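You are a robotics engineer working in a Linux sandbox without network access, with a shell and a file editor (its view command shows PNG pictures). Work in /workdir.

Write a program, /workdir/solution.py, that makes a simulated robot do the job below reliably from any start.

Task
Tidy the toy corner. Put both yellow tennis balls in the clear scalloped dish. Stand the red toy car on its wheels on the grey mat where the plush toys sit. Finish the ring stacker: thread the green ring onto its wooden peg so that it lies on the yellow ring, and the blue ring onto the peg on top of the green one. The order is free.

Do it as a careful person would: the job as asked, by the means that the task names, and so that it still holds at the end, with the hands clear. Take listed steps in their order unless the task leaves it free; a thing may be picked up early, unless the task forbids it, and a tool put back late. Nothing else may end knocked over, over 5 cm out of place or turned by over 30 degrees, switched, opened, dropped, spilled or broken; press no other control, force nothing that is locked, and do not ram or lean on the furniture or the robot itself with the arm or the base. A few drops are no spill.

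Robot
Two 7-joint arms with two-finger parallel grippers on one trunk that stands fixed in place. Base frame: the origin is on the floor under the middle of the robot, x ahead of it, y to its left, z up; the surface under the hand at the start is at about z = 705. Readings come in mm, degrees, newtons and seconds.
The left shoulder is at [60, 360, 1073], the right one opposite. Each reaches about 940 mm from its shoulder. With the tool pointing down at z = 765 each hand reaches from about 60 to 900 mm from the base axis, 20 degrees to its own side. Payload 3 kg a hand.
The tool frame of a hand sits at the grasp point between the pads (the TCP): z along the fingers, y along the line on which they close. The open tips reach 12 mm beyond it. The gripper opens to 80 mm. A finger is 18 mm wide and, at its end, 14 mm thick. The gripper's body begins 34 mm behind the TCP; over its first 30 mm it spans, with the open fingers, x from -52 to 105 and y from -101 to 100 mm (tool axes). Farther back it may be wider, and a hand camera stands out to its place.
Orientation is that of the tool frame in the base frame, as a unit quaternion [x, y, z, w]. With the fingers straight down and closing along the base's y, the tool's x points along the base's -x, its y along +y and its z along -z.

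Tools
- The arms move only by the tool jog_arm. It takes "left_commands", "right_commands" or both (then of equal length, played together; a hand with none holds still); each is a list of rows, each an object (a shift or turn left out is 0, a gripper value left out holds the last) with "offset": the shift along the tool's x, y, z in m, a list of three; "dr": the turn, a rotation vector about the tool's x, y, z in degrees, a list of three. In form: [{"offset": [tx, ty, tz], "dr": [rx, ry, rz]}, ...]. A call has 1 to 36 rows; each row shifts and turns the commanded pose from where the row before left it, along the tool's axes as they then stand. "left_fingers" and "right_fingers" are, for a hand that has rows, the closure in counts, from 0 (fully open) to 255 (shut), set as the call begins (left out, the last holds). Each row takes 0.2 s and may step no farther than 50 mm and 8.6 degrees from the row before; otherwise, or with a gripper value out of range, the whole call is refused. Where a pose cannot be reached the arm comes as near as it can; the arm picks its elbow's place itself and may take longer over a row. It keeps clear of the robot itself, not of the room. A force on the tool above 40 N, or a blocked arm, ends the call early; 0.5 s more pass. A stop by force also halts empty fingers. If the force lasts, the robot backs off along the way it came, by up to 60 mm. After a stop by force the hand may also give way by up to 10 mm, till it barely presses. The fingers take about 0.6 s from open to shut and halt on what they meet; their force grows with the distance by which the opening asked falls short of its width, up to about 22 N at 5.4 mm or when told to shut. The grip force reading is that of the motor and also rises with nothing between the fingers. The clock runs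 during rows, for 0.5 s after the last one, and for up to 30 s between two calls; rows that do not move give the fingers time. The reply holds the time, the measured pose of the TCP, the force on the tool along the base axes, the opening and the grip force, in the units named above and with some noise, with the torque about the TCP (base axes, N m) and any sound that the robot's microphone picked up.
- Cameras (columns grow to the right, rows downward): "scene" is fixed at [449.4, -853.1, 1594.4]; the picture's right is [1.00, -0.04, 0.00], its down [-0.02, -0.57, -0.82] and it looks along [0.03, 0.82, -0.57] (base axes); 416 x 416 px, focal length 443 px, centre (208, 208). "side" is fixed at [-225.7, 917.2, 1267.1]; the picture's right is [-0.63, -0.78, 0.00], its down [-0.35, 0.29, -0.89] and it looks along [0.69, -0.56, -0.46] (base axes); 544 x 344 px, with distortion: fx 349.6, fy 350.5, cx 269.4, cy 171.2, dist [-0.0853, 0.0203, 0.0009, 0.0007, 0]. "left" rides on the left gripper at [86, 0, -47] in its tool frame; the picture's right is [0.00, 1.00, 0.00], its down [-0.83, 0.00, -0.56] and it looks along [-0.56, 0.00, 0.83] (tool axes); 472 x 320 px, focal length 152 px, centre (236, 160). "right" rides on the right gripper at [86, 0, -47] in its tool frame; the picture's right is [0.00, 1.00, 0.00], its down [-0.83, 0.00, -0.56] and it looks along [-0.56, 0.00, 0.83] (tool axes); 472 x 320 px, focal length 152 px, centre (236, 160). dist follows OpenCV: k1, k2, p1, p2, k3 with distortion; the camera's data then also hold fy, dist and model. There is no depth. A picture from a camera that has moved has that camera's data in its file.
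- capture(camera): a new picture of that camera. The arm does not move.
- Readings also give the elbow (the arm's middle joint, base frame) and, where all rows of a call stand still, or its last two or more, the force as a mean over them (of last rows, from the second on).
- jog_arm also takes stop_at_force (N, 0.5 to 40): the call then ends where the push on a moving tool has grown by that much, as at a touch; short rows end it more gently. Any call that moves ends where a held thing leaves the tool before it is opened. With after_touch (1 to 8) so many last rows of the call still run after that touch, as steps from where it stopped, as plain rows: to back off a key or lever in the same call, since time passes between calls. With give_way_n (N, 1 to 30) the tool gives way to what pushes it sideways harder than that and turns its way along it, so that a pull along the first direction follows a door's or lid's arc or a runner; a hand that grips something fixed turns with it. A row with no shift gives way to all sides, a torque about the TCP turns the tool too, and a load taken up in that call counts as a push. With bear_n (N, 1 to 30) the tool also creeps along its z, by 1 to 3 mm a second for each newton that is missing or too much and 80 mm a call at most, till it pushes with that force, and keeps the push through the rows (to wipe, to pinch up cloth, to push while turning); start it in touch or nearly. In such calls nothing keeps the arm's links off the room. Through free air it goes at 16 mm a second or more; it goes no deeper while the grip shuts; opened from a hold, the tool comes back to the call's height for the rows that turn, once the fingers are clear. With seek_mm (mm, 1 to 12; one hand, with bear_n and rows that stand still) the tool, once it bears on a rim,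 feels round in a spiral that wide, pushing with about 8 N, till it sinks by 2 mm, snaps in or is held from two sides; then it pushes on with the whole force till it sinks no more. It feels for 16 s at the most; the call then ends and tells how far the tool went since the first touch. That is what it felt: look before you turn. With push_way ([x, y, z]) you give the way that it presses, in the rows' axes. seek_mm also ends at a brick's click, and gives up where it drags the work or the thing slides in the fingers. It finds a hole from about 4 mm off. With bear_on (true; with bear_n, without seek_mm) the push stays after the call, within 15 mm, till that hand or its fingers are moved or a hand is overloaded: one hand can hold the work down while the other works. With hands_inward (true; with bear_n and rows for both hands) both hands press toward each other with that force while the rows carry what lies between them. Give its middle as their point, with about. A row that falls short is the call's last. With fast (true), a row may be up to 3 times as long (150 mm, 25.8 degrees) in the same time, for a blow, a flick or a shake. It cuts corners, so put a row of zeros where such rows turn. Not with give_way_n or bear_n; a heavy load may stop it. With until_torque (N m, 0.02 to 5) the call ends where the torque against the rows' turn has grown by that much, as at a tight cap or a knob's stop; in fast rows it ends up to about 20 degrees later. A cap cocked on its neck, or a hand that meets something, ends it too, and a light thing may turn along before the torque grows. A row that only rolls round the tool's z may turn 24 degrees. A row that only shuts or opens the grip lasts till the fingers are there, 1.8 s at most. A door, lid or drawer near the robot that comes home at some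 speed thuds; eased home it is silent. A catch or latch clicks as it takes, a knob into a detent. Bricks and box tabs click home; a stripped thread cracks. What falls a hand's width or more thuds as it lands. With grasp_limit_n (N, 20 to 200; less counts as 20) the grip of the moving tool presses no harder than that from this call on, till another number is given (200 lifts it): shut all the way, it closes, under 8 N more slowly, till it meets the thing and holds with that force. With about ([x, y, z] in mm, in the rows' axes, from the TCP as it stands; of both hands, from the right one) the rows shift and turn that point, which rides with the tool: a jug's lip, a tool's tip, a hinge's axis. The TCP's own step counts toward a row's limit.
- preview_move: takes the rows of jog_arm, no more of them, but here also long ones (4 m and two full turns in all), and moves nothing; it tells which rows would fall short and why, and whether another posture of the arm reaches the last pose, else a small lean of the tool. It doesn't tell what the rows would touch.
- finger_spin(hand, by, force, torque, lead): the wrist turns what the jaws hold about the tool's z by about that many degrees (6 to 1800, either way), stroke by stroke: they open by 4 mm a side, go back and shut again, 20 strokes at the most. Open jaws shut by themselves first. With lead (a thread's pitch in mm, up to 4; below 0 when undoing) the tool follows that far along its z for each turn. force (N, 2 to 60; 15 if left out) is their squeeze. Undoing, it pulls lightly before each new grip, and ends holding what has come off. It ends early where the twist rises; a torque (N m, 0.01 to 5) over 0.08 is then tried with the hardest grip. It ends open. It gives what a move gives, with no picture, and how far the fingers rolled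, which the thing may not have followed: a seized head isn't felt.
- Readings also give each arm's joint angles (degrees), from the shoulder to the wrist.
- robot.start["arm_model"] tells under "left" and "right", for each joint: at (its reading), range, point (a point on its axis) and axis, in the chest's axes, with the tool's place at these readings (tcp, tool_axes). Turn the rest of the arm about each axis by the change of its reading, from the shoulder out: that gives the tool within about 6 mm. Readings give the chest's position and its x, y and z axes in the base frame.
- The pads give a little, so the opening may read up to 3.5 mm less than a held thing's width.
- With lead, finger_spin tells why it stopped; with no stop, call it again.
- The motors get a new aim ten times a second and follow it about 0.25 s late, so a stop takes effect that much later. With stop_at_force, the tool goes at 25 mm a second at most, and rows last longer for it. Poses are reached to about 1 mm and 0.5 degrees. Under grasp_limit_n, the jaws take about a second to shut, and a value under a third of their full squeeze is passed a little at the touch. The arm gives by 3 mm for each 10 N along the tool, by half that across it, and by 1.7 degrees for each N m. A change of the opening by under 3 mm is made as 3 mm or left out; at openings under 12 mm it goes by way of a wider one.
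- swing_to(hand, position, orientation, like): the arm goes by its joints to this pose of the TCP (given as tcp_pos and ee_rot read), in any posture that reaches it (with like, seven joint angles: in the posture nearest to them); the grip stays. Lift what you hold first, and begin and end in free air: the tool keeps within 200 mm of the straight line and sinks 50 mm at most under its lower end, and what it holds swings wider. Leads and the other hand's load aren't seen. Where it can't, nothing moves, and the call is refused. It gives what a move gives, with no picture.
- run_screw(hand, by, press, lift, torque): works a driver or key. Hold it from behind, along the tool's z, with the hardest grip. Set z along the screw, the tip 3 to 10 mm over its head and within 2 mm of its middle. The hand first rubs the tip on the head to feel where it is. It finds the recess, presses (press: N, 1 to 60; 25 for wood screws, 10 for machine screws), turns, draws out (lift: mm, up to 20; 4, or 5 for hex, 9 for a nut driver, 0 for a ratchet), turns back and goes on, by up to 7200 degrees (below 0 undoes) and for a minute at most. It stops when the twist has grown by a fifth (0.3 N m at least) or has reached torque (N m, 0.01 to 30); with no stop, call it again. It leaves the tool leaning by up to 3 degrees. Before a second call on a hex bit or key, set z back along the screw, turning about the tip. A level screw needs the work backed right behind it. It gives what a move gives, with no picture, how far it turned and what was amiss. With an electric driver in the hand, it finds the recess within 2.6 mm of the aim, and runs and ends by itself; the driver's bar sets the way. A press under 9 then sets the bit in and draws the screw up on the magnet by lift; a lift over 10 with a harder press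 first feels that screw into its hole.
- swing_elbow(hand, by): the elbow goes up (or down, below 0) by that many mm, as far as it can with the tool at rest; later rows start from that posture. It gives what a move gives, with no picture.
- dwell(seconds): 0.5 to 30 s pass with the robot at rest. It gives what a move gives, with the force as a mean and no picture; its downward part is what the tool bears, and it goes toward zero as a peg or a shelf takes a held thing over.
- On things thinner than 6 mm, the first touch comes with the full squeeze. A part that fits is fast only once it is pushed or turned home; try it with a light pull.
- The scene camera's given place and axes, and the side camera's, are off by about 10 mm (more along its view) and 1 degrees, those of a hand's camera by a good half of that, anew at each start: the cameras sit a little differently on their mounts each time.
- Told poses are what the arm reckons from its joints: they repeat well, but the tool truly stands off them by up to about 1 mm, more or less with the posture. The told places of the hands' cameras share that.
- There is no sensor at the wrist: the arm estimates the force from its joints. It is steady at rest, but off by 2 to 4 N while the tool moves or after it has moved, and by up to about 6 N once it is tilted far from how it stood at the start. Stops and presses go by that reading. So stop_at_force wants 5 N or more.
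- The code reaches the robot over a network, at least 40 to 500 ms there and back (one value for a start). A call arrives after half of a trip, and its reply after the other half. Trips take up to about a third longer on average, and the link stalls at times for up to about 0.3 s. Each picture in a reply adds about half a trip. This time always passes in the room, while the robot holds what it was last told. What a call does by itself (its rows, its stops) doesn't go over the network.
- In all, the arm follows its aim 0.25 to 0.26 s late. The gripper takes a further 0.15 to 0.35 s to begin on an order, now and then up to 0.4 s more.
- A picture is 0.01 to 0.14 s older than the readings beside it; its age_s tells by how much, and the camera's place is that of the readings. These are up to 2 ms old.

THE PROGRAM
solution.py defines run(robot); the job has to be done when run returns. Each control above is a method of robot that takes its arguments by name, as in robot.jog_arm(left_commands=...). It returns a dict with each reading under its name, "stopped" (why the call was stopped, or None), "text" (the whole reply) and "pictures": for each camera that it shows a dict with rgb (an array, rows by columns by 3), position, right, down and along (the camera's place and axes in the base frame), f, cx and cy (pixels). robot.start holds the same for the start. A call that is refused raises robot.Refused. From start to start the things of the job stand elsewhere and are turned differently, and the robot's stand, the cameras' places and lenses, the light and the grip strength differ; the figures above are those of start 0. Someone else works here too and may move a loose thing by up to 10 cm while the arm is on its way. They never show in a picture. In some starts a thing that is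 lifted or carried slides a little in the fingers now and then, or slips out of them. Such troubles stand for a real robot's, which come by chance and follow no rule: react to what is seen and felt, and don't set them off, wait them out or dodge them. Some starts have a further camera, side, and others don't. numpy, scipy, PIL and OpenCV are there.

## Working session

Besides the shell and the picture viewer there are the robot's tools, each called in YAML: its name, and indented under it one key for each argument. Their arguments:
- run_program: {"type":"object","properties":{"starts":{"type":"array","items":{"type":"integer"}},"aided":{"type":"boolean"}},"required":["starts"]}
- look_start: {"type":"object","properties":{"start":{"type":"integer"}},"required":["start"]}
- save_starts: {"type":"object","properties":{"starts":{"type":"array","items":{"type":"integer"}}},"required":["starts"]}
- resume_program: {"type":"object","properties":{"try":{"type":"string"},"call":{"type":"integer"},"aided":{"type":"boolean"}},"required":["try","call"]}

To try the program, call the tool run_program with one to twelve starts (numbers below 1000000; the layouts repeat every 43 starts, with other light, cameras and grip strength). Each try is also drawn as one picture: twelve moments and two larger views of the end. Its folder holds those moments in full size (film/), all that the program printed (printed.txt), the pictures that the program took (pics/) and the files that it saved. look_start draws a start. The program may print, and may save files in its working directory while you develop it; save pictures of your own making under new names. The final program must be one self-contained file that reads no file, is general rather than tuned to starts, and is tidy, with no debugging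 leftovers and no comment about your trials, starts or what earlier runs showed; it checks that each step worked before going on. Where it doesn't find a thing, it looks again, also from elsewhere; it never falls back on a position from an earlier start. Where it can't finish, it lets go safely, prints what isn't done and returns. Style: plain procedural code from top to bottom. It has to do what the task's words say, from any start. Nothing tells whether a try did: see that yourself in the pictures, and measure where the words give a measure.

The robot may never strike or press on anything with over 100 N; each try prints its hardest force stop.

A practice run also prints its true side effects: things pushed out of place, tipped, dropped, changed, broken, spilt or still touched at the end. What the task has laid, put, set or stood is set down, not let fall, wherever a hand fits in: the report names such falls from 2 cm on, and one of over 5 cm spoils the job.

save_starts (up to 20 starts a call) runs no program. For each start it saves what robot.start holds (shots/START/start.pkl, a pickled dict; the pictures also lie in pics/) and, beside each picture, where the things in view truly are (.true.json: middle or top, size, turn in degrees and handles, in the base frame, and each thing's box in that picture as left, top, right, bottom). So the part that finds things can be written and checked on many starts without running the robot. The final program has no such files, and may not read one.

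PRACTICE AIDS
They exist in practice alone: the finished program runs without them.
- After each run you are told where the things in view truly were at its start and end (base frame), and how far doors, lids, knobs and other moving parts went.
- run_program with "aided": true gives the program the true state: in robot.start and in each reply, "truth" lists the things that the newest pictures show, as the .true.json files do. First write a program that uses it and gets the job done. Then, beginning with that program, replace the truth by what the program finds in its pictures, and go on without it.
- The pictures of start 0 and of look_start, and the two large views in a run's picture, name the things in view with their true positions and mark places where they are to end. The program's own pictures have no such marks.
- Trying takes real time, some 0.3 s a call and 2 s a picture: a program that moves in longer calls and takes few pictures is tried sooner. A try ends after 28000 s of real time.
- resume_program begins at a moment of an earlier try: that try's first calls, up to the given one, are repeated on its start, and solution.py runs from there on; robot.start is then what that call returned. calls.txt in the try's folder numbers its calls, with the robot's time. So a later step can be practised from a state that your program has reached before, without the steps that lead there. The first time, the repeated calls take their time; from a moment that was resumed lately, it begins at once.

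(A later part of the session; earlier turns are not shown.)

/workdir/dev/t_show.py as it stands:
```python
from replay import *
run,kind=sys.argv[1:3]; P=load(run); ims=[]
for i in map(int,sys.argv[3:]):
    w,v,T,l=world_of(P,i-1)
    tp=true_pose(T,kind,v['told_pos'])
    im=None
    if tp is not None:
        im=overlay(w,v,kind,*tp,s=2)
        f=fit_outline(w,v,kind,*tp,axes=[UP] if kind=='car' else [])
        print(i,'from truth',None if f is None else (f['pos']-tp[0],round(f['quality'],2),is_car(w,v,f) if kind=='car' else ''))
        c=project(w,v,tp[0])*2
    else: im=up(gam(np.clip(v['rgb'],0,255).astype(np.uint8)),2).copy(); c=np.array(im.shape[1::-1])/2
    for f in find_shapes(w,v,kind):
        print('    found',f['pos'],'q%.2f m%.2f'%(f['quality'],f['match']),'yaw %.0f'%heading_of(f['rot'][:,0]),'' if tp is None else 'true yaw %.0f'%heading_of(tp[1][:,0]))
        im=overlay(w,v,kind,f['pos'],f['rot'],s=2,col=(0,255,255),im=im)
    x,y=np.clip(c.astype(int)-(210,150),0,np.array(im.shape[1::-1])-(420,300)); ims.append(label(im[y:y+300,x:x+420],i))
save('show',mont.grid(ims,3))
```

run_program:
  starts: [43,44,45,46,47,48,49,50,51,52,53,54]
  aided: true

```text
start 43: the program ran to its end; ended at 286 s after 116 calls; force stops 0; side effects: none; picture: runs/009_start43/film.png
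truly, at the start (base frame, mm): tennis ball middle [554.0, 588.0, 738.0], turned -4.0 degrees; clear scalloped dish middle [544.0, 312.0, 720.0], turned 68.0 degrees; tennis ball middle [321.0, 652.0, 738.0], turned 166.0 degrees; toy car middle [912.0, 179.0, 736.0], turned -19.0 degrees; grey top top [865.0, 659.0, 705.0], turned -90.0 degrees; green stacking ring middle [280.0, 209.0, 714.0], turned -1.0 degrees; ring stacker middle [632.0, 52.0, 776.0], turned -170.0 degrees; blue stacking ring middle [480.0, -61.0, 714.0], turned -90.0 degrees; yellow stacking ring middle [632.0, 52.0, 766.0], turned -171.0 degrees; orange stacking ring middle [632.0, 52.0, 748.0], turned -171.0 degrees; red stacking ring middle [632.0, 52.0, 730.0], turned -170.0 degrees; red cube block middle [630.0, -140.0, 721.0], turned -90.0 degrees
truly, at the end (base frame, mm): tennis ball middle [542.0, 348.0, 742.0], turned -4.0 degrees; clear scalloped dish middle [544.0, 312.0, 720.0], turned 68.0 degrees; tennis ball middle [517.0, 268.0, 742.0], turned 176.0 degrees; toy car middle [807.0, 588.0, 736.0], turned 12.0 degrees; grey top top [865.0, 659.0, 705.0], turned -90.0 degrees; green stacking ring middle [632.0, 52.0, 784.0], turned -71.0 degrees; ring stacker middle [632.0, 52.0, 776.0], turned -171.0 degrees; blue stacking ring middle [632.0, 51.0, 802.0], turned -90.0 degrees; glockenspiel mallet middle [512.0, -470.0, 713.0], turned -90.0 degrees; toy glockenspiel middle [600.0, -470.0, 718.0], turned -90.0 degrees
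truly, parts that move: shape sorter lid turns from 0 (shut) to 115 (open) degrees: -0 at the start, -0 to -0 on the way, -0 at the end; rear wheels of the red toy car turns from 0 (shut) to 360 (open) degrees: 0 at the start, -0.2 to 2.7 on the way, 1.4 at the end; front wheels of the red toy car turns from 0 (shut) to 360 (open) degrees: 0 at the start, -4.2 to 0 on the way, -4.2 at the end
end t285 pics 34 cpu 51

start 44: the program ran to its end; ended at 267 s after 121 calls; force stops 0; side effects: none; picture: runs/009_start44/film.png
truly, at the start (base frame, mm): tennis ball middle [491.0, 268.0, 738.0], turned 142.0 degrees; clear scalloped dish middle [525.0, -105.0, 720.0], turned -113.0 degrees; tennis ball middle [320.0, 45.0, 738.0], turned -98.0 degrees; toy car middle [771.0, -117.0, 736.0], turned 64.0 degrees; grey top top [865.0, 209.0, 705.0], turned -90.0 degrees; green stacking ring middle [290.0, -300.0, 714.0], turned -7.0 degrees; ring stacker middle [698.0, -360.0, 776.0], turned 44.0 degrees; blue stacking ring middle [543.0, -378.0, 714.0], turned 98.0 degrees; yellow stacking ring middle [698.0, -360.0, 766.0], turned 44.0 degrees; orange stacking ring middle [698.0, -360.0, 748.0], turned 44.0 degrees; front wheels of the red toy car middle [787.0, -84.0, 721.0], turned to 0.0 degrees (shut 0.0, open 360.0)
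truly, at the end (base frame, mm): tennis ball middle [500.0, -75.0, 742.0], turned 142.0 degrees; clear scalloped dish middle [525.0, -105.0, 720.0], turned -113.0 degrees; tennis ball middle [521.0, -157.0, 742.0], turned -123.0 degrees; toy car middle [776.0, 119.0, 736.0], turned 69.0 degrees; grey top top [865.0, 209.0, 705.0], turned -90.0 degrees; green stacking ring middle [698.0, -361.0, 784.0], turned 19.0 degrees; ring stacker middle [698.0, -360.0, 776.0], turned 44.0 degrees; blue stacking ring middle [699.0, -361.0, 802.0], turned 96.0 degrees
truly, parts that move: front wheels of the red toy car turns from 0 (shut) to 360 (open) degrees: 0 at the start, -2.8 to 0.1 on the way, -2.8 at the end; shape sorter lid turns from 0 (shut) to 115 (open) degrees: -0 at the start, -0 to -0 on the way, -0 at the end; rear wheels of the red toy car turns from 0 (shut) to 360 (open) degrees: 0 at the start, -0.7 to 2.9 on the way, 0.8 at the end; left birch drawer slides from 0 (shut) to 304 (open) mm: 0 at the start, 0 to 0 on the way, 0 at the end; top grey drawer slides from 0 (shut) to 296 (open) mm: 0 at the start, 0 to 0 on the way, 0 at the end; middle grey drawer slides from 0 (shut) to 296 (open) mm: 0 at the start, 0 to 0 on the way, 0 at the end
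end t267 pics 35 cpu 58

start 45: the program ran to its end; ended at 301 s after 145 calls; force stops 0; side effects: none; picture: runs/009_start45/film.png
truly, at the start (base frame, mm): tennis ball middle [583.0, 736.0, 738.0], turned 127.0 degrees; clear scalloped dish middle [542.0, 432.0, 720.0], turned -27.0 degrees; tennis ball middle [380.0, 745.0, 738.0], turned 74.0 degrees; toy car middle [896.0, 246.0, 736.0], turned -128.0 degrees; grey top top [865.0, 658.0, 705.0], turned -90.0 degrees; green stacking ring middle [293.0, 89.0, 714.0], turned 152.0 degrees; ring stacker middle [548.0, 146.0, 776.0], turned 12.0 degrees; blue stacking ring middle [416.0, 80.0, 714.0], turned -90.0 degrees; yellow stacking ring middle [548.0, 146.0, 766.0], turned 12.0 degrees; orange stacking ring middle [548.0, 146.0, 748.0], turned 12.0 degrees; red stacking ring middle [548.0, 146.0, 730.0], turned 12.0 degrees; red cube block middle [630.0, -140.0, 721.0], turned -90.0 degrees; blue cylinder block middle [608.0, -193.0, 724.0], turned -73.0 degrees; left birch drawer middle [381.0, 144.0, 591.0], slid to 0.0 (shut 0.0, open 304.0)
truly, at the end (base frame, mm): tennis ball middle [563.0, 390.0, 742.0], turned 127.0 degrees; clear scalloped dish middle [542.0, 432.0, 720.0], turned -27.0 degrees; tennis ball middle [521.0, 464.0, 742.0], turned 74.0 degrees; toy car middle [806.0, 585.0, 736.0], turned -153.0 degrees; grey top top [865.0, 658.0, 705.0], turned -90.0 degrees; green stacking ring middle [548.0, 147.0, 784.0], turned 152.0 degrees; ring stacker middle [548.0, 146.0, 776.0], turned 12.0 degrees; blue stacking ring middle [549.0, 146.0, 802.0], turned -93.0 degrees; glockenspiel mallet middle [512.0, -470.0, 713.0], turned -90.0 degrees; toy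 glockenspiel middle [600.0, -470.0, 718.0], turned -90.0 degrees
truly, parts that move: left birch drawer slides from 0 (shut) to 304 (open) mm: 0 at the start, 0 to 0 on the way, 0 at the end; shape sorter lid turns from 0 (shut) to 115 (open) degrees: -0 at the start, -0 to -0 on the way, -0 at the end; front wheels of the red toy car turns from 0 (shut) to 360 (open) degrees: 0 at the start, -235.1 to 1.8 on the way, -231.4 at the end; rear wheels of the red toy car turns from 0 (shut) to 360 (open) degrees: 0 at the start, -119.4 to 116.1 on the way, -115.6 at the end; middle birch drawer slides from 0 (shut) to 304 (open) mm: 0 at the start, 0 to 0 on the way, 0 at the end
t80 grasp car left place False (0.2s)
t80 approach car FAILED (1.7s)
t95 forget car@[808. 277. 736.] (0.0s)
end t300 pics 42 cpu 60

start 46: the program ran to its end; ended at 244 s after 125 calls; force stops 0; side effects: none; picture: runs/009_start46/film.png
truly, at the start (base frame, mm): tennis ball middle [582.0, 672.0, 738.0], turned -165.0 degrees; clear scalloped dish middle [500.0, 407.0, 720.0], turned -90.0 degrees; tennis ball middle [351.0, 622.0, 738.0], turned 130.0 degrees; toy car middle [920.0, 219.0, 736.0], turned -152.0 degrees; grey top top [865.0, 559.0, 705.0], turned -90.0 degrees; green stacking ring middle [344.0, 170.0, 714.0], turned -96.0 degrees; ring stacker middle [675.0, -18.0, 776.0], turned 143.0 degrees; blue stacking ring middle [500.0, 109.0, 714.0], turned -138.0 degrees; yellow stacking ring middle [675.0, -18.0, 766.0], turned 143.0 degrees; orange stacking ring middle [675.0, -18.0, 748.0], turned 143.0 degrees; red stacking ring middle [675.0, -18.0, 730.0], turned 143.0 degrees; red cube block middle [630.0, -240.0, 721.0], turned -90.0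 degrees; blue cylinder block middle [608.0, -293.0, 724.0], turned -73.0 degrees; shape sorter lid middle [763.0, -315.0, 794.0], turned to -0.0 degrees (shut 0.0, open 115.0)
truly, at the end (base frame, mm): tennis ball middle [545.0, 377.0, 742.0], turned -135.0 degrees; clear scalloped dish middle [500.0, 407.0, 720.0], turned -90.0 degrees; tennis ball middle [498.0, 440.0, 742.0], turned 130.0 degrees; toy car middle [807.0, 486.0, 736.0], turned -127.0 degrees; grey top top [865.0, 559.0, 705.0], turned -90.0 degrees; green stacking ring middle [676.0, -18.0, 784.0], turned -129.0 degrees; ring stacker middle [675.0, -18.0, 776.0], turned 143.0 degrees; blue stacking ring middle [675.0, -18.0, 802.0], turned -155.0 degrees; glockenspiel mallet middle [512.0, -570.0, 713.0], turned -90.0 degrees
truly, parts that move: shape sorter lid turns from 0 (shut) to 115 (open) degrees: -0 at the start, -0 to -0 on the way, -0 at the end; front wheels of the red toy car turns from 0 (shut) to 360 (open) degrees: 0 at the start, 0 to 2 on the way, 2 at the end; rear wheels of the red toy car turns from 0 (shut) to 360 (open) degrees: 0 at the start, -0.7 to 1.1 on the way, 1.1 at the end
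t77 grasp green left place False (0.1s)
end t244 pics 38 cpu 60

start 47: the program ran to its end; ended at 280 s after 141 calls; force stops 0; side effects: none; picture: runs/009_start47/film.png
truly, at the start (base frame, mm): tennis ball middle [520.0, 314.0, 738.0], turned 160.0 degrees; clear scalloped dish middle [615.0, 0.0, 720.0], turned 180.0 degrees; tennis ball middle [367.0, 57.0, 738.0], turned -143.0 degrees; toy car middle [921.0, 127.0, 736.0], turned -94.0 degrees; grey top top [915.0, 408.0, 705.0], turned -90.0 degrees; green stacking ring middle [456.0, -315.0, 714.0], turned 10.0 degrees; ring stacker middle [888.0, -196.0, 776.0], turned -15.0 degrees; blue stacking ring middle [590.0, -178.0, 714.0], turned -88.0 degrees; red cube block middle [680.0, -390.0, 721.0], turned -90.0 degrees
truly, at the end (base frame, mm): tennis ball middle [605.0, 31.0, 742.0], turned 160.0 degrees; clear scalloped dish middle [615.0, 0.0, 720.0], turned 180.0 degrees; tennis ball middle [645.0, -37.0, 742.0], turned -143.0 degrees; toy car middle [859.0, 334.0, 736.0], turned -13.0 degrees; grey top top [915.0, 408.0, 705.0], turned -90.0 degrees; green stacking ring middle [888.0, -197.0, 784.0], turned 70.0 degrees; ring stacker middle [888.0, -197.0, 776.0], turned -15.0 degrees; blue stacking ring middle [888.0, -196.0, 802.0], turned -131.0 degrees
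truly, parts that move: shape sorter lid turns from 0 (shut) to 115 (open) degrees: -0 at the start, -0 to -0 on the way, -0 at the end; front wheels of the red toy car turns from 0 (shut) to 360 (open) degrees: -0 at the start, -161.8 to -0 on the way, -161.6 at the end; rear wheels of the red toy car turns from 0 (shut) to 360 (open) degrees: -0 at the start, -1.5 to 3.6 on the way, 3.6 at the end
t134 lower False z 84.9 (0.4s)
end t280 pics 40 cpu 66

start 48: the program ran to its end; ended at 297 s after 134 calls; force stops 0; side effects: none; picture: runs/009_start48/film.png
truly, at the start (base frame, mm): tennis ball middle [591.0, 396.0, 738.0], turned -97.0 degrees; clear scalloped dish middle [648.0, 98.0, 720.0], turned -78.0 degrees; tennis ball middle [321.0, 418.0, 738.0], turned -38.0 degrees; toy car middle [902.0, 95.0, 736.0], turned 23.0 degrees; grey top top [865.0, 458.0, 705.0], turned -90.0 degrees; green stacking ring middle [385.0, 65.0, 714.0], turned -99.0 degrees; ring stacker middle [781.0, -135.0, 776.0], turned 134.0 degrees; blue stacking ring middle [530.0, -109.0, 714.0], turned 38.0 degrees; yellow stacking ring middle [781.0, -135.0, 766.0], turned 134.0 degrees; orange stacking ring middle [781.0, -135.0, 748.0], turned 134.0 degrees; red stacking ring middle [781.0, -135.0, 730.0], turned 134.0 degrees; red cube block middle [630.0, -340.0, 721.0], turned -90.0 degrees; shape sorter lid middle [763.0, -415.0, 794.0], turned to -0.0 degrees (shut 0.0, open 115.0); blue cylinder block middle [608.0, -393.0, 724.0], turned -73.0 degrees; shape sorter box middle [765.0, -415.0, 747.0], turned -90.0 degrees; yellow triangle block middle [635.0, -443.0, 724.0], turned -56.0 degrees
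truly, at the end (base frame, mm): tennis ball middle [636.0, 135.0, 742.0], turned -98.0 degrees; clear scalloped dish middle [648.0, 98.0, 720.0], turned -78.0 degrees; tennis ball middle [655.0, 65.0, 742.0], turned -99.0 degrees; toy car middle [806.0, 385.0, 736.0], turned -9.0 degrees; grey top top [865.0, 458.0, 705.0], turned -90.0 degrees; green stacking ring middle [782.0, -135.0, 784.0], turned -98.0 degrees; ring stacker middle [781.0, -135.0, 776.0], turned 134.0 degrees; blue stacking ring middle [782.0, -135.0, 802.0], turned 31.0 degrees; green hexagon block middle [608.0, -499.0, 724.0], turned -39.0 degrees
truly, parts that move: shape sorter lid turns from 0 (shut) to 115 (open) degrees: -0 at the start, -0 to -0 on the way, -0 at the end; rear wheels of the red toy car turns from 0 (shut) to 360 (open) degrees: 0 at the start, -0.9 to 0 on the way, -0.2 at the end; front wheels of the red toy car turns from 0 (shut) to 360 (open) degrees: 0 at the start, -146.6 to 0.2 on the way, -143.8 at the end; left birch drawer slides from 0 (shut) to 304 (open) mm: 0 at the start, 0 to 0 on the way, 0 at the end; top grey drawer slides from 0 (shut) to 296 (open) mm: 0 at the start, 0 to 0 on the way, 0 at the end; music box drum turns from 0 (shut) to 360 (open) degrees: 0 at the start, 0 to 0 on the way, 0 at the end; music box crank turns from 0 (shut) to 360 (open) degrees: -0 at the start, -0 to -0 on the way, -0 at the end; middle grey drawer slides from 0 (shut) to 296 (open) mm: 0 at the start, 0 to 0 on the way, 0 at the end
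t74 approach car FAILED (1.7s)
t85 approach car FAILED (1.7s)
end t297 pics 39 cpu 65

start 49: the program ran to its end; ended at 296 s after 136 calls; force stops 0; side effects: none; picture: runs/009_start49/film.png
truly, at the start (base frame, mm): tennis ball middle [625.0, 467.0, 738.0], turned 175.0 degrees; clear scalloped dish middle [487.0, 159.0, 720.0], turned 132.0 degrees; tennis ball middle [338.0, 554.0, 738.0], turned 109.0 degrees; toy car middle [941.0, 192.0, 736.0], turned 87.0 degrees; grey top top [865.0, 458.0, 705.0], turned -90.0 degrees; green stacking ring middle [354.0, -137.0, 714.0], turned -160.0 degrees; ring stacker middle [838.0, -49.0, 776.0], turned -128.0 degrees; blue stacking ring middle [682.0, -142.0, 714.0], turned 76.0 degrees; red cube block middle [630.0, -340.0, 721.0], turned -90.0 degrees; yellow stacking ring middle [838.0, -49.0, 766.0], turned -128.0 degrees; orange stacking ring middle [838.0, -49.0, 748.0], turned -128.0 degrees; blue cylinder block middle [608.0, -393.0, 724.0], turned -73.0 degrees; red stacking ring middle [838.0, -49.0, 730.0], turned -128.0 degrees; shape sorter lid middle [763.0, -415.0, 794.0], turned to -0.0 degrees (shut 0.0, open 115.0)
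truly, at the end (base frame, mm): tennis ball middle [494.0, 188.0, 742.0], turned 175.0 degrees; clear scalloped dish middle [487.0, 159.0, 720.0], turned 132.0 degrees; tennis ball middle [485.0, 112.0, 742.0], turned 41.0 degrees; toy car middle [815.0, 383.0, 736.0], turned 159.0 degrees; grey top top [865.0, 458.0, 705.0], turned -90.0 degrees; green stacking ring middle [840.0, -49.0, 784.0], turned -136.0 degrees; ring stacker middle [838.0, -49.0, 776.0], turned -128.0 degrees; blue stacking ring middle [838.0, -48.0, 802.0], turned 92.0 degrees; green hexagon block middle [608.0, -499.0, 724.0], turned -39.0 degrees
truly, parts that move: shape sorter lid turns from 0 (shut) to 115 (open) degrees: -0 at the start, -0 to -0 on the way, -0 at the end; left birch drawer slides from 0 (shut) to 304 (open) mm: 0 at the start, 0 to 0 on the way, 0 at the end; front wheels of the red toy car turns from 0 (shut) to 360 (open) degrees: -0 at the start, -0 to 231.2 on the way, 230.4 at the end; rear wheels of the red toy car turns from 0 (shut) to 360 (open) degrees: -0 at the start, -0 to 87.3 on the way, 85.5 at the end; top grey drawer slides from 0 (shut) to 296 (open) mm: 0 at the start, 0 to 0 on the way, 0 at the end; music box drum turns from 0 (shut) to 360 (open) degrees: 0 at the start, 0 to 0 on the way, 0 at the end; music box crank turns from 0 (shut) to 360 (open) degrees: -0 at the start, -0 to -0 on the way, -0 at the end; middle grey drawer slides from 0 (shut) to 296 (open) mm: 0 at the start, 0 to 0 on the way, 0 at the end
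end t296 pics 38 cpu 60

start 50: the program ran to its end; ended at 313 s after 152 calls; force stops 0; side effects: none; picture: runs/009_start50/film.png
truly, at the start (base frame, mm): tennis ball middle [642.0, 303.0, 738.0], turned 168.0 degrees; clear scalloped dish middle [598.0, -79.0, 720.0], turned 168.0 degrees; tennis ball middle [362.0, 293.0, 738.0], turned -72.0 degrees; toy car middle [906.0, -163.0, 736.0], turned 87.0 degrees; grey top top [915.0, 208.0, 705.0], turned -90.0 degrees; green stacking ring middle [300.0, -155.0, 714.0], turned -174.0 degrees; ring stacker middle [865.0, -359.0, 776.0], turned -115.0 degrees; blue stacking ring middle [537.0, -374.0, 714.0], turned 68.0 degrees; yellow stacking ring middle [865.0, -359.0, 766.0], turned -115.0 degrees; red cube block middle [680.0, -590.0, 721.0], turned -90.0 degrees; orange stacking ring middle [865.0, -359.0, 748.0], turned -115.0 degrees; red stacking ring middle [865.0, -359.0, 730.0], turned -115.0 degrees; blue cylinder block middle [658.0, -643.0, 724.0], turned -73.0 degrees
truly, at the end (base frame, mm): tennis ball middle [579.0, -135.0, 742.0], turned 114.0 degrees; clear scalloped dish middle [598.0, -79.0, 720.0], turned 168.0 degrees; tennis ball middle [570.0, -51.0, 742.0], turned -72.0 degrees; toy car middle [817.0, 90.0, 736.0], turned 31.0 degrees; grey top top [915.0, 208.0, 705.0], turned -90.0 degrees; green stacking ring middle [866.0, -360.0, 784.0], turned -107.0 degrees; ring stacker middle [865.0, -359.0, 776.0], turned -115.0 degrees; blue stacking ring middle [865.0, -360.0, 802.0], turned 93.0 degrees
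truly, parts that move: left birch drawer slides from 0 (shut) to 304 (open) mm: 0 at the start, 0 to 0 on the way, 0 at the end; shape sorter lid turns from 0 (shut) to 115 (open) degrees: -0 at the start, -0 to -0 on the way, -0 at the end; rear wheels of the red toy car turns from 0 (shut) to 360 (open) degrees: 0 at the start, -71.2 to 49.9 on the way, 48.2 at the end; front wheels of the red toy car turns from 0 (shut) to 360 (open) degrees: 0 at the start, -3.9 to 263 on the way, 263 at the end
t87 carry place None (1.1s)
t87 carry place None (1.0s)
t93 carry place None (2.5s)
end t313 pics 42 cpu 73

start 51: the program ran to its end; ended at 276 s after 137 calls; force stops 0; side effects: none; picture: runs/009_start51/film.png
truly, at the start (base frame, mm): tennis ball middle [504.0, 658.0, 738.0], turned 97.0 degrees; clear scalloped dish middle [500.0, 354.0, 720.0], turned -90.0 degrees; tennis ball middle [260.0, 619.0, 738.0], turned 42.0 degrees; toy car middle [951.0, 227.0, 736.0], turned 100.0 degrees; grey top top [865.0, 559.0, 705.0], turned -90.0 degrees; green stacking ring middle [366.0, 72.0, 714.0], turned 41.0 degrees; ring stacker middle [782.0, -1.0, 776.0], turned -47.0 degrees; blue stacking ring middle [486.0, 180.0, 714.0], turned -173.0 degrees; yellow stacking ring middle [782.0, -1.0, 766.0], turned -47.0 degrees; orange stacking ring middle [782.0, -1.0, 748.0], turned -47.0 degrees; red stacking ring middle [782.0, -1.0, 730.0], turned -47.0 degrees; left birch drawer middle [381.0, 44.0, 591.0], slid to 0.0 (shut 0.0, open 304.0); red cube block middle [630.0, -240.0, 721.0], turned -90.0 degrees
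truly, at the end (base frame, mm): tennis ball middle [544.0, 363.0, 742.0], turned 77.0 degrees; clear scalloped dish middle [500.0, 354.0, 720.0], turned -90.0 degrees; tennis ball middle [466.0, 353.0, 742.0], turned 42.0 degrees; toy car middle [805.0, 486.0, 736.0], turned -180.0 degrees; grey top top [865.0, 559.0, 705.0], turned -90.0 degrees; green stacking ring middle [782.0, 0.0, 784.0], turned 41.0 degrees; ring stacker middle [782.0, -1.0, 776.0], turned -47.0 degrees; blue stacking ring middle [782.0, -1.0, 802.0], turned 174.0 degrees; glockenspiel mallet middle [512.0, -570.0, 713.0], turned -90.0 degrees
truly, parts that move: left birch drawer slides from 0 (shut) to 304 (open) mm: 0 at the start, 0 to 0 on the way, 0 at the end; shape sorter lid turns from 0 (shut) to 115 (open) degrees: -0 at the start, -0 to -0 on the way, -0 at the end; rear wheels of the red toy car turns from 0 (shut) to 360 (open) degrees: 0 at the start, -1.7 to 301.4 on the way, 301.1 at the end; front wheels of the red toy car turns from 0 (shut) to 360 (open) degrees: 0 at the start, -0.2 to 163.6 on the way, 158.5 at the end; music box drum turns from 0 (shut) to 360 (open) degrees: 0 at the start, 0 to 0 on the way, 0 at the end
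end t276 pics 39 cpu 60

start 52: the program ran to its end; ended at 325 s after 134 calls; force stops 0; side effects: none; picture: runs/009_start52/film.png
truly, at the start (base frame, mm): tennis ball middle [611.0, 319.0, 738.0], turned -33.0 degrees; clear scalloped dish middle [550.0, -87.0, 720.0], turned -90.0 degrees; tennis ball middle [478.0, 170.0, 738.0], turned 44.0 degrees; toy car middle [925.0, -134.0, 736.0], turned -46.0 degrees; grey top top [915.0, 308.0, 705.0], turned -90.0 degrees; green stacking ring middle [353.0, -101.0, 714.0], turned 153.0 degrees; ring stacker middle [682.0, -289.0, 776.0], turned -13.0 degrees; blue stacking ring middle [530.0, -427.0, 714.0], turned -90.0 degrees; yellow stacking ring middle [682.0, -289.0, 766.0], turned -13.0 degrees; orange stacking ring middle [682.0, -289.0, 748.0], turned -13.0 degrees; red stacking ring middle [682.0, -289.0, 730.0], turned -13.0 degrees
truly, at the end (base frame, mm): tennis ball middle [551.0, -58.0, 742.0], turned -33.0 degrees; clear scalloped dish middle [550.0, -87.0, 720.0], turned -90.0 degrees; tennis ball middle [545.0, -140.0, 742.0], turned 18.0 degrees; toy car middle [857.0, 235.0, 736.0], turned 24.0 degrees; grey top top [915.0, 308.0, 705.0], turned -90.0 degrees; green stacking ring middle [683.0, -289.0, 784.0], turned 153.0 degrees; ring stacker middle [682.0, -289.0, 776.0], turned -13.0 degrees; blue stacking ring middle [682.0, -288.0, 802.0], turned -83.0 degrees
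truly, parts that move: shape sorter lid turns from 0 (shut) to 115 (open) degrees: -0 at the start, -0 to -0 on the way, -0 at the end; rear wheels of the red toy car turns from 0 (shut) to 360 (open) degrees: -0 at the start, -2.7 to -0 on the way, -2.7 at the end; front wheels of the red toy car turns from 0 (shut) to 360 (open) degrees: -0 at the start, -343.6 to -0 on the way, -343.6 at the end; left birch drawer slides from 0 (shut) to 304 (open) mm: 0 at the start, 0 to 0 on the way, 0 at the end; top grey drawer slides from 0 (shut) to 296 (open) mm: 0 at the start, 0 to 0 on the way, 0 at the end; middle grey drawer slides from 0 (shut) to 296 (open) mm: 0 at the start, 0 to 0 on the way, 0 at the end
end t325 pics 38 cpu 63

start 53: the program ran to its end; ended at 263 s after 136 calls; force stops 0; side effects: none; picture: runs/009_start53/film.png
truly, at the start (base frame, mm): tennis ball middle [581.0, 607.0, 738.0], turned 41.0 degrees; clear scalloped dish middle [550.0, 367.0, 720.0], turned -90.0 degrees; tennis ball middle [402.0, 593.0, 738.0], turned -92.0 degrees; toy car middle [916.0, 232.0, 736.0], turned -131.0 degrees; grey top top [915.0, 509.0, 705.0], turned -90.0 degrees; green stacking ring middle [372.0, 76.0, 714.0], turned -71.0 degrees; ring stacker middle [686.0, 56.0, 776.0], turned 85.0 degrees; blue stacking ring middle [565.0, -49.0, 714.0], turned -8.0 degrees; yellow stacking ring middle [686.0, 56.0, 766.0], turned 85.0 degrees; orange stacking ring middle [686.0, 56.0, 748.0], turned 85.0 degrees; red stacking ring middle [686.0, 56.0, 730.0], turned 85.0 degrees; red cube block middle [680.0, -290.0, 721.0], turned -90.0 degrees; left birch drawer middle [431.0, -6.0, 591.0], slid to 0.0 (shut 0.0, open 304.0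)
truly, at the end (base frame, mm): tennis ball middle [545.0, 404.0, 742.0], turned 41.0 degrees; clear scalloped dish middle [550.0, 367.0, 720.0], turned -90.0 degrees; tennis ball middle [524.0, 323.0, 742.0], turned -107.0 degrees; toy car middle [867.0, 436.0, 736.0], turned -135.0 degrees; grey top top [915.0, 509.0, 705.0], turned -90.0 degrees; green stacking ring middle [686.0, 57.0, 784.0], turned -69.0 degrees; ring stacker middle [686.0, 56.0, 776.0], turned 85.0 degrees; blue stacking ring middle [686.0, 57.0, 802.0], turned -8.0 degrees
truly, parts that move: left birch drawer slides from 0 (shut) to 304 (open) mm: 0 at the start, 0 to 0 on the way, 0 at the end; shape sorter lid turns from 0 (shut) to 115 (open) degrees: -0 at the start, -0 to -0 on the way, -0 at the end; front wheels of the red toy car turns from 0 (shut) to 360 (open) degrees: -0 at the start, -0 to 31 on the way, 31 at the end; rear wheels of the red toy car turns from 0 (shut) to 360 (open) degrees: -0 at the start, -0 to 46.9 on the way, 46.9 at the end; top grey drawer slides from 0 (shut) to 296 (open) mm: 0 at the start, 0 to 0 on the way, 0 at the end; middle grey drawer slides from 0 (shut) to 296 (open) mm: 0 at the start, 0 to 0 on the way, 0 at the end
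t51 grasp car left drag False (0.0s)
t105 STOP jog_arm green z27 the held thing left the tool; the commanded pose i
t105 carry place None (1.3s)
t193 STOP jog_arm  the held thing left the tool; the commanded pose i
end t263 pics 37 cpu 57

start 54: the program ran to its end; ended at 274 s after 119 calls; force stops 0; side effects: none; picture: runs/009_start54/film.png
truly, at the start (base frame, mm): tennis ball middle [604.0, 210.0, 738.0], turned 126.0 degrees; clear scalloped dish middle [550.0, 29.0, 720.0], turned -90.0 degrees; tennis ball middle [489.0, 298.0, 738.0], turned 91.0 degrees; toy car middle [619.0, -150.0, 736.0], turned 14.0 degrees; grey top top [915.0, 208.0, 705.0], turned -90.0 degrees; green stacking ring middle [380.0, -284.0, 714.0], turned -91.0 degrees; ring stacker middle [847.0, -296.0, 776.0], turned 84.0 degrees; blue stacking ring middle [708.0, -350.0, 714.0], turned 124.0 degrees; rear wheels of the red toy car middle [584.0, -159.0, 721.0], turned to 0.0 degrees (shut 0.0, open 360.0); front wheels of the red toy car middle [654.0, -141.0, 721.0], turned to 0.0 degrees (shut 0.0, open 360.0); yellow stacking ring middle [847.0, -296.0, 766.0], turned 84.0 degrees
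truly, at the end (base frame, mm): tennis ball middle [572.0, -16.0, 742.0], turned 123.0 degrees; clear scalloped dish middle [550.0, 29.0, 720.0], turned -90.0 degrees; tennis ball middle [527.0, 60.0, 742.0], turned 90.0 degrees; toy car middle [857.0, 135.0, 736.0], turned 15.0 degrees; grey top top [915.0, 208.0, 705.0], turned -90.0 degrees; green stacking ring middle [848.0, -294.0, 784.0], turned -86.0 degrees; ring stacker middle [847.0, -296.0, 776.0], turned 84.0 degrees; blue stacking ring middle [848.0, -297.0, 802.0], turned 126.0 degrees
truly, parts that move: rear wheels of the red toy car turns from 0 (shut) to 360 (open) degrees: 0 at the start, -0.7 to 0.1 on the way, 0.1 at the end; front wheels of the red toy car turns from 0 (shut) to 360 (open) degrees: 0 at the start, -0.2 to 0.6 on the way, -0.2 at the end; shape sorter lid turns from 0 (shut) to 115 (open) degrees: -0 at the start, -0 to -0 on the way, -0 at the end
end t274 pics 34 cpu 56
```

```bash
cd /workdir; f(){ grep -v "swing_to\|^$" runs/009_start$1/log.txt | sed -n "/$2/,/$3/p" | cut -c1-190 | sed 's/stopped in row/ST/; s/(.* hand): the force.*//' | head -$4; echo; }; f 45 "^t7[0-9] plan" "^t9[5-9]" 22; f 47 "carry place" xxx 0;  grep -B12 -A9 "lower False" runs/009_start47/log.txt | cut -c1-170; echo; f 48 "^t[67][0-9] plan" "^t9[0-9]" 22; f 50 "^t8[0-9] grasp" "^t1[01][0-9] plan" 24; grep -B5 -A1 "grasp.*False" runs/009_start53/log.txt | cut -c1-200
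```

```text
t73 plan_pick car@[808. 277. 736.] left place c1.4 head -153 lean 0 -> [807. 587. 736.] (0.6s)
  #38 t75 jog_arm l 1  p [810.  278.6 893.7] q [9, 49, -4, 71, 4, 60, 32]  F [-1.8, -1.3, 0.2] w 80.0  
  #39 t77 jog_arm l 7  p [811.1 278.5 793.2] q [9, 58, -4, 69, 4, 52, 32]  F [-1.5, 0.3, 1.1] w 80.0  
 #40 look 11 left ca?(q0.98 d176)[1.9 2.4]y0
      moved toy car [809.0, 276.0, 736.0] -> [867.0, 306.0, 736.0]
  #41 t80 jog_arm l 7  p [810.8 279.1 892.3] q [9, 49, -4, 71, 4, 60, 32]  F [-1.1, -0.3, -0.9] w 80.0  
t80 grasp car left place False (0.2s)
t80 plan_pick car@[808. 277. 736.] left place c1.5 head -153 lean 0 -> [797. 602. 736.] (0.7s)
 #42 look 12 left ma(q0.54 d305)@[662. 436. 705.] ca?(q0.99 d247)[-0.2  1.8]y1
t80 approach car FAILED (1.7s)
 #45 look 13 left ca?(q0.95 d244)[-0.   1.2]y0
 #49 look 14 left st(q0.53 d414)[0.5 0.8] gr(q0.93 d643)[-1.2 -0.2] ca?(q0.97 d310)[0.1 1.5]y0
t95 forget car@[808. 277. 736.] (0.0s)


      moved green stacking ring [697.0, -268.0, 732.0] -> [828.0, -139.0, 871.0]
t121 carry place [ 887.7 -195.7  784. ] (3.6s)
  #62 t124 jog_arm r 7  p [ 886.8 -193.9  879.6] q [17, 62, -1, 57, -52, 49, -88]  F [-0.6, -0.2, 2.3] w 70.1  
    load green was [-5.  -0.3  7.2] now [-6.1 -0.6  8.4] 
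 #63 look 18 right grH[ 0.3  0.6 -0.6]tilt4
      moved green stacking ring [828.0, -139.0, 871.0] -> [888.0, -195.0, 870.0]
  #64 t126 jog_arm r 1  p [ 886.  -194.7  879.9] q [17, 62, -1, 58, -52, 49, -87]  F [-1.1, -0.2, 2.6] w 70.1  
  #65 t130 jog_arm r 25  p [ 886.7 -195.1  805.5] q [18, 72, -3, 51, -52, 47, -85]  F [-0.9, 0.7, 3.1] w 67.5 stopped in row 21 (right hand): the force on the tool change
t130 glide short by [ 0.5  0.  25.3] (0.0s)
  #66 t131 jog_arm r 7  p [ 886.4 -195.1  805.5] q [18, 71, -3, 51, -52, 47, -85]  F [-0.4, -0.5, 2.9] w 67.5 stopped in row 3 (right hand): the force on the tool changed
t131 glide short by [ 0.2  0.  25.3] (0.0s)
  #67 t134 jog_arm r 8  p [ 885.6 -194.9  879.1] q [18, 62, -2, 58, -51, 48, -88]  F [-0.8, 0.7, 0.9] w 67.5  
t134 lower False z 84.9 (0.4s)
  #68 t137 jog_arm r 8  p [ 825.2 -142.8  882.5] q [23, 51, -3, 76, -56, 45, -79]  F [-1.7, -1.8, 0.7] w 67.5  
    load green was [-6.1 -0.6  8.4] now [-9.2 -2.4 12. ] 
 #69 look 19 right st(q0.81 d239)[-0.1  0.1] grH[ 1.1  2.8 -1.5]tilt14
      moved green stacking ring [888.0, -195.0, 870.0] -> [827.0, -145.0, 869.0]
t137 carry place [ 887.9 -195.9  784. ] (2.1s)
  #70 t140 jog_arm r 7  p [ 885.3 -196.7  882.9] q [17, 60, -2, 61, -52, 45, -89]  F [-1.1, 0.3, 1.7] w 67.5  
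    load green was [-9.2 -2.4 12. ] now [-10.4  -2.5  12. ] 
 #71 look 20 right grH[ 0.6  2.6 -1. ]tilt14
      moved green stacking ring [827.0, -145.0, 869.0] -> [887.0, -198.0, 868.0]

t68 plan_pick car@[823. 186. 736.] left place c1.8 head 171 lean 0 -> [806. 386. 736.] (0.7s)
  #33 t70 jog_arm l 1 0 p [797.9 249.  868.4] q [0, 52, 4, 70, 30, 64, 69]  F [-1.0, 0.9, 0.4] w 80.0  
 #36 look 10 left di(q0.49 d248)[3.8 0.8] st(q0.93 d389)[1.2 0.9]
t74 approach car FAILED (1.7s)
 #39 look 11 left di(q0.55 d317)[-0.8 -1.3] ca(q0.97 d246)[-1.4  1.5]y0
t80 check_on car True (1.2s)
t80 plan_pick car@[824. 186. 736.] left place c2.0 head 171 lean 0 -> [806. 416. 736.] (0.6s)
 #42 look 12 left di(q0.49 d249)[4.1 0.7] st(q0.87 d391)[1.1 0.9]
t85 approach car FAILED (1.7s)
t85 plan_pick green@[385.  66. 714.] right place c5.7 head -60 lean 44 -> [ 782. -134.  784.] (3.1s)
 #47 look 13 right di(q0.74 d332)[-0.5 -1.3] bl(q0.63 d333)[ 0.5 -0.3] gr(q1.00 d230)[ 0.3 -0.7]
t100 plan_pick green@[385.  64. 714.] right place c4.9 head -60 lean 44 -> [ 782. -134.  784.] (2.1s)
  #48 t103 jog_arm r 1  p [367.3  95.4 857.4] q [74, 33, -8, 106, -31, 72, -36]  F [-1.2, 1.7, -2.3] w 80.0  
  #49 t106 jog_arm r 7  p [366.2  96.  758. ] q [73, 45, -7, 103, -32, 65, -31]  F [-1.3, 2.0, -1.7] w 80.0  
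 #50 look 14 right gr(q0.93 d129)[ 0.3 -0.6]
  #51 t109 jog_arm r 11  p [384.4  66.7 720.4] q [72, 48, -9, 105, -34, 59, -30]  F [-1.0, 2.6, -1.2] w 80.0  
  #52 t111 jog_arm r 1 255 p [384.5  66.4 720.8] q [71, 48, -9, 105, -34, 59, -30]  F [-1.3, 2.2, -2.3] w 70.4  
t111 grasp green right place True (0.1s)
  #53 t116 jog_arm r 16  p [565.8 -59.6 765.5] q [57, 44, -18, 108, -41, 49, -44]  F [-1.0, 2.5, -2.2] w 70.4  
 #54 look 15 scene ma(q0.55 d1056)@[660. 236. 705.] di(q0.58 d949)[-0.2 -1.3] st(q0.62 d794)[1.2 0.7] ca(q0.96 d978)[-1.1  1.6]y0 bl(q1.00 d906)[ 0.5 -0.3] ba(q0.82 d1161)[-0.3  1.3] ba(q0.7
      moved green stacking ring [385.0, 65.0, 714.0] -> [566.0, -61.0, 759.0]
  #55 t122 jog_arm r 15  p [741.  -62.1 879. ] q [44, 52, -17, 74, -35, 62, -68]  F [-3.8, 0.6, -2.8] w 70.4  

t87 grasp car right place True (0.3s)
t87 carry place None (1.1s)
t87 carry place None (1.0s)
  #45 t93 jog_arm r 9  p [815.6 -55.7 769.3] q [8, 70, 12, 75, -40, -13, -163]  F [-2.1, -1.8, 0.4] w 37.8  
 #46 look 12 scene ma(q0.37 d1080)@[713. -14. 705.] di(q0.57 d1042)[-2.2 -1.2] st(q0.82 d821)[ 0.2 -1.7] caH[-4.7 -3.  18.7]y0 bl(q0.98 d929)[-0.7 -0.8] ba(q0.83 d1309)[1.9 1.1] ba(q0.67 d13
      moved toy car [824.0, -174.0, 736.0] -> [823.0, -51.0, 736.0]
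t93 carry place None (2.5s)
  #47 t97 jog_arm r 2  p [836.7 -56.5 768.9] q [3, 75, 19, 68, -43, -7, -167]  F [-2.4, -0.8, 2.1] w 37.8  
 #48 look 13 right caH[-4.6 -3.7 18.3]y0
      moved toy car [823.0, -51.0, 736.0] -> [844.0, -51.0, 736.0]
t97 carry shift [840. -55. 736.] (1.4s)
  #49 t98 jog_arm r 9  p [837.1 -56.6 769.3] q [4, 75, 19, 67, -43, -8, -167]  F [-0.8, -1.9, 0.8] w 37.8 ST 3 
t98 glide short by [-0.2  0.2 32.7] (0.0s)
  #50 t99 jog_arm r 9  p [837.  -56.7 769.3] q [4, 75, 19, 67, -44, -8, -167]  F [0.1, -1.5, -0.5] w 37.8 ST 3 
t99 glide short by [-0.3  0.1 32.7] (0.0s)
t99 lower True z 18.7 (0.0s)
  #51 t101 jog_arm r 1 0 p [836.9 -56.7 769.2] q [3, 75, 19, 67, -44, -8, -167]  F [0.0, -1.1, -0.6] w 80.0  
  #52 t104 jog_arm r 10  p [805.5 -77.1 901.6] q [-2, 52, 20, 91, -48, -7, -159]  F [-3.1, -1.1, -1.5] w 80.0  
 #53 look 14 right ma(q0.53 d313)@[713. -14. 705.] ca(q0.99 d259)[-1.9 -1.1]y-0 ba(q0.65 d490)[1.9 1. ]
t104 plan_pick car@[843. -53. 736.] right place c5.3 head 33 lean 43 -> [808. 106. 736.] (1.5s)

  #25 t47 jog_arm l 1 80 p [841.4 252.3 858.8] q [-8, 50, 20, 87, 59, 14, 86]  F [0.0, -3.6, 0.1] w 55.0  
  #26 t49 jog_arm l 7  p [846.2 253.6 780.7] q [-10, 62, 25, 79, 62, 9, 74]  F [-0.7, -4.4, 32.2] w 55.2  
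t49 glide short by [ 5.2  1.7 21.5] (0.0s)
  #27 t51 jog_arm l 5  p [837.9 251.2 837.5] q [-7, 52, 19, 86, 59, 16, 87]  F [0.6, -3.7, 0.0] w 55.0  
t51 glide short by [ -3.1  -0.7 -21.7] (0.0s)
t51 grasp car left drag False (0.0s)
t51 plan_pick car@[918. 233. 736.] left drag c17.3 head -41 lean 46 -> [840. 245. 736.] (0.7s)
```

```bash
cd /workdir; grep -v "^$" runs/009_start53/log.txt | sed -n '/survey/,/grasp car.*True/p' | cut -c1-200; ls runs/009_start53/film; grep -n "^2[4-8]" runs/009_start53/calls.txt | cut -c1-400; cd dev; python3 t_show.py 009_start48 car 10 12
```

```text
t36 survey scene [-7.8 -4.8  1.4] [ 1.6 -0.8 -1.1] right [ 0.  -3.3  8.4] [ 0.4  0.3 -0.7] left [-0.7  3.  -0.7] [ 0.4  0.4 -0.5] side [ -0.9  -0.6 -14. ] [0.1 0.2 1. ] corner [711.8 285.3 705. ] (11.
t36 plan_pick car@[917. 233. 736.] left drag c18.4 head -41 lean 46 -> [840. 275. 736.] (0.7s)
  #20 t40 swing_to l   p [605.  286.1 917.8] q [4, 12, 5, 127, -10, 40, -6] dq 1 F [0.4, -1.3, -1.8] w 79.9  
  #21 t42 swing_to l   p [737.9 225.9 898.6] q [-2, 31, 13, 107, 24, 27, 40] dq 1 F [0.2, -1.6, -0.9] w 79.9  
  #22 t44 swing_to l   p [839.8 251.5 859.8] q [-8, 50, 20, 87, 59, 14, 86] dq 1 F [0.5, -4.7, 1.2] w 79.9  
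 #23 look 7 left st(q0.60 d323)[ 0.5 -0.5] ca(q0.82 d234)[2.2 0.9]y0
t44 plan_pick car@[918. 233. 736.] left drag c17.5 head -41 lean 46 -> [825. 230. 736.] (0.7s)
  #24 t46 jog_arm l 1  p [841.4 252.4 858.6] q [-8, 50, 20, 87, 59, 14, 86]  F [0.1, -3.7, 0.1] w 79.9  
  #25 t47 jog_arm l 1 80 p [841.4 252.3 858.8] q [-8, 50, 20, 87, 59, 14, 86]  F [0.0, -3.6, 0.1] w 55.0  
  #26 t49 jog_arm l 7  p [846.2 253.6 780.7] q [-10, 62, 25, 79, 62, 9, 74]  F [-0.7, -4.4, 32.2] w 55.2  
t49 glide short by [ 5.2  1.7 21.5] (0.0s)
  #27 t51 jog_arm l 5  p [837.9 251.2 837.5] q [-7, 52, 19, 86, 59, 16, 87]  F [0.6, -3.7, 0.0] w 55.0  
t51 glide short by [ -3.1  -0.7 -21.7] (0.0s)
t51 grasp car left drag False (0.0s)
t51 plan_pick car@[918. 233. 736.] left drag c17.3 head -41 lean 46 -> [840. 245. 736.] (0.7s)
  #28 t53 jog_arm l 1 0 p [838.2 251.1 838. ] q [-7, 52, 19, 86, 59, 16, 87]  F [0.9, -3.9, -0.4] w 79.9  
  #29 t54 swing_to l   p [841.5 252.6 859.5] q [-7, 50, 20, 87, 59, 14, 86] dq 1 F [0.4, -3.0, -0.6] w 79.9  
 #30 look 8 left st(q0.61 d324)[ 0.4 -0.6] ca(q0.99 d216)[-1.  -1.7]y1
      moved toy car [916.0, 232.0, 736.0] -> [859.0, 256.0, 736.0]
t54 plan_pick car@[858. 254. 736.] left place c14.6 head 45 lean 43 -> [857. 435. 736.] (0.7s)
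  #31 t58 swing_to l   p [853.9 224.2 895.5] q [-1, 48, 14, 86, 30, 17, 46] dq 2 F [0.0, -3.6, 0.5] w 79.9  
  #32 t60 swing_to l   p [856.9 196.7 930. ] q [5, 45, 7, 84, 3, 20, 6] dq 1 F [-0.8, -2.2, 0.8] w 79.9  
  #33 t61 swing_to l   p [835.  198.7 889.8] q [14, 46, -1, 83, -23, 30, -39] dq 0 F [-0.1, -2.9, -1.1] w 79.9  
  #34 t63 swing_to l   p [831.8 228.1 887.6] q [22, 48, -10, 82, -51, 39, -82] dq 0 F [0.6, -1.7, -0.9] w 79.9  
 #35 look 9 left ma(q0.54 d311)@[712. 285. 705.] ca(q0.99 d243)[-0.7 -1. ]y1
t63 plan_pick car@[858. 255. 736.] left place c1.2 head 45 lean 43 -> [867. 435. 736.] (0.7s)
  #36 t65 jog_arm l 1  p [831.3 229.2 885.9] q [22, 48, -10, 82, -51, 39, -82]  F [-0.2, -0.9, -1.8] w 79.9  
  #37 t67 jog_arm l 7  p [832.6 229.5 786.4] q [22, 60, -12, 76, -53, 35, -76]  F [1.9, -1.3, -1.2] w 79.9  
 #38 look 10 left ma(q0.37 d225)@[712. 285. 705.] ca(q0.98 d143)[-0.6 -1.2]y0
  #39 t70 jog_arm l 10  p [855.6 252.3 750.9] q [19, 68, -11, 66, -51, 34, -78]  F [-1.1, -1.6, -2.7] w 79.9  
  #40 t72 jog_arm l 1 255 p [855.7 252.1 750.5] q [19, 68, -11, 67, -52, 34, -78]  F [-0.4, -1.0, -1.1] w 37.9  
t72 grasp car left place True (0.2s)
00_0s.png
01_17s.png
02_36s.png
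03_53s.png
04_70s.png
05_89s.png
06_116s.png
07_137s.png
08_165s.png
09_198s.png
10_225s.png
11_263s.png
24:24 46.0 s jog_arm
25:25 47.2 s jog_arm
26:26 49.2 s jog_arm
27:27 50.8 s jog_arm
28:28 52.7 s jog_arm
10 from truth (array([ 1.4,  1.4, -3.5]), np.float64(1.0), np.True_)
12 from truth (array([ 1.3,  1.3, -2.8]), np.float64(1.0), np.True_)
```

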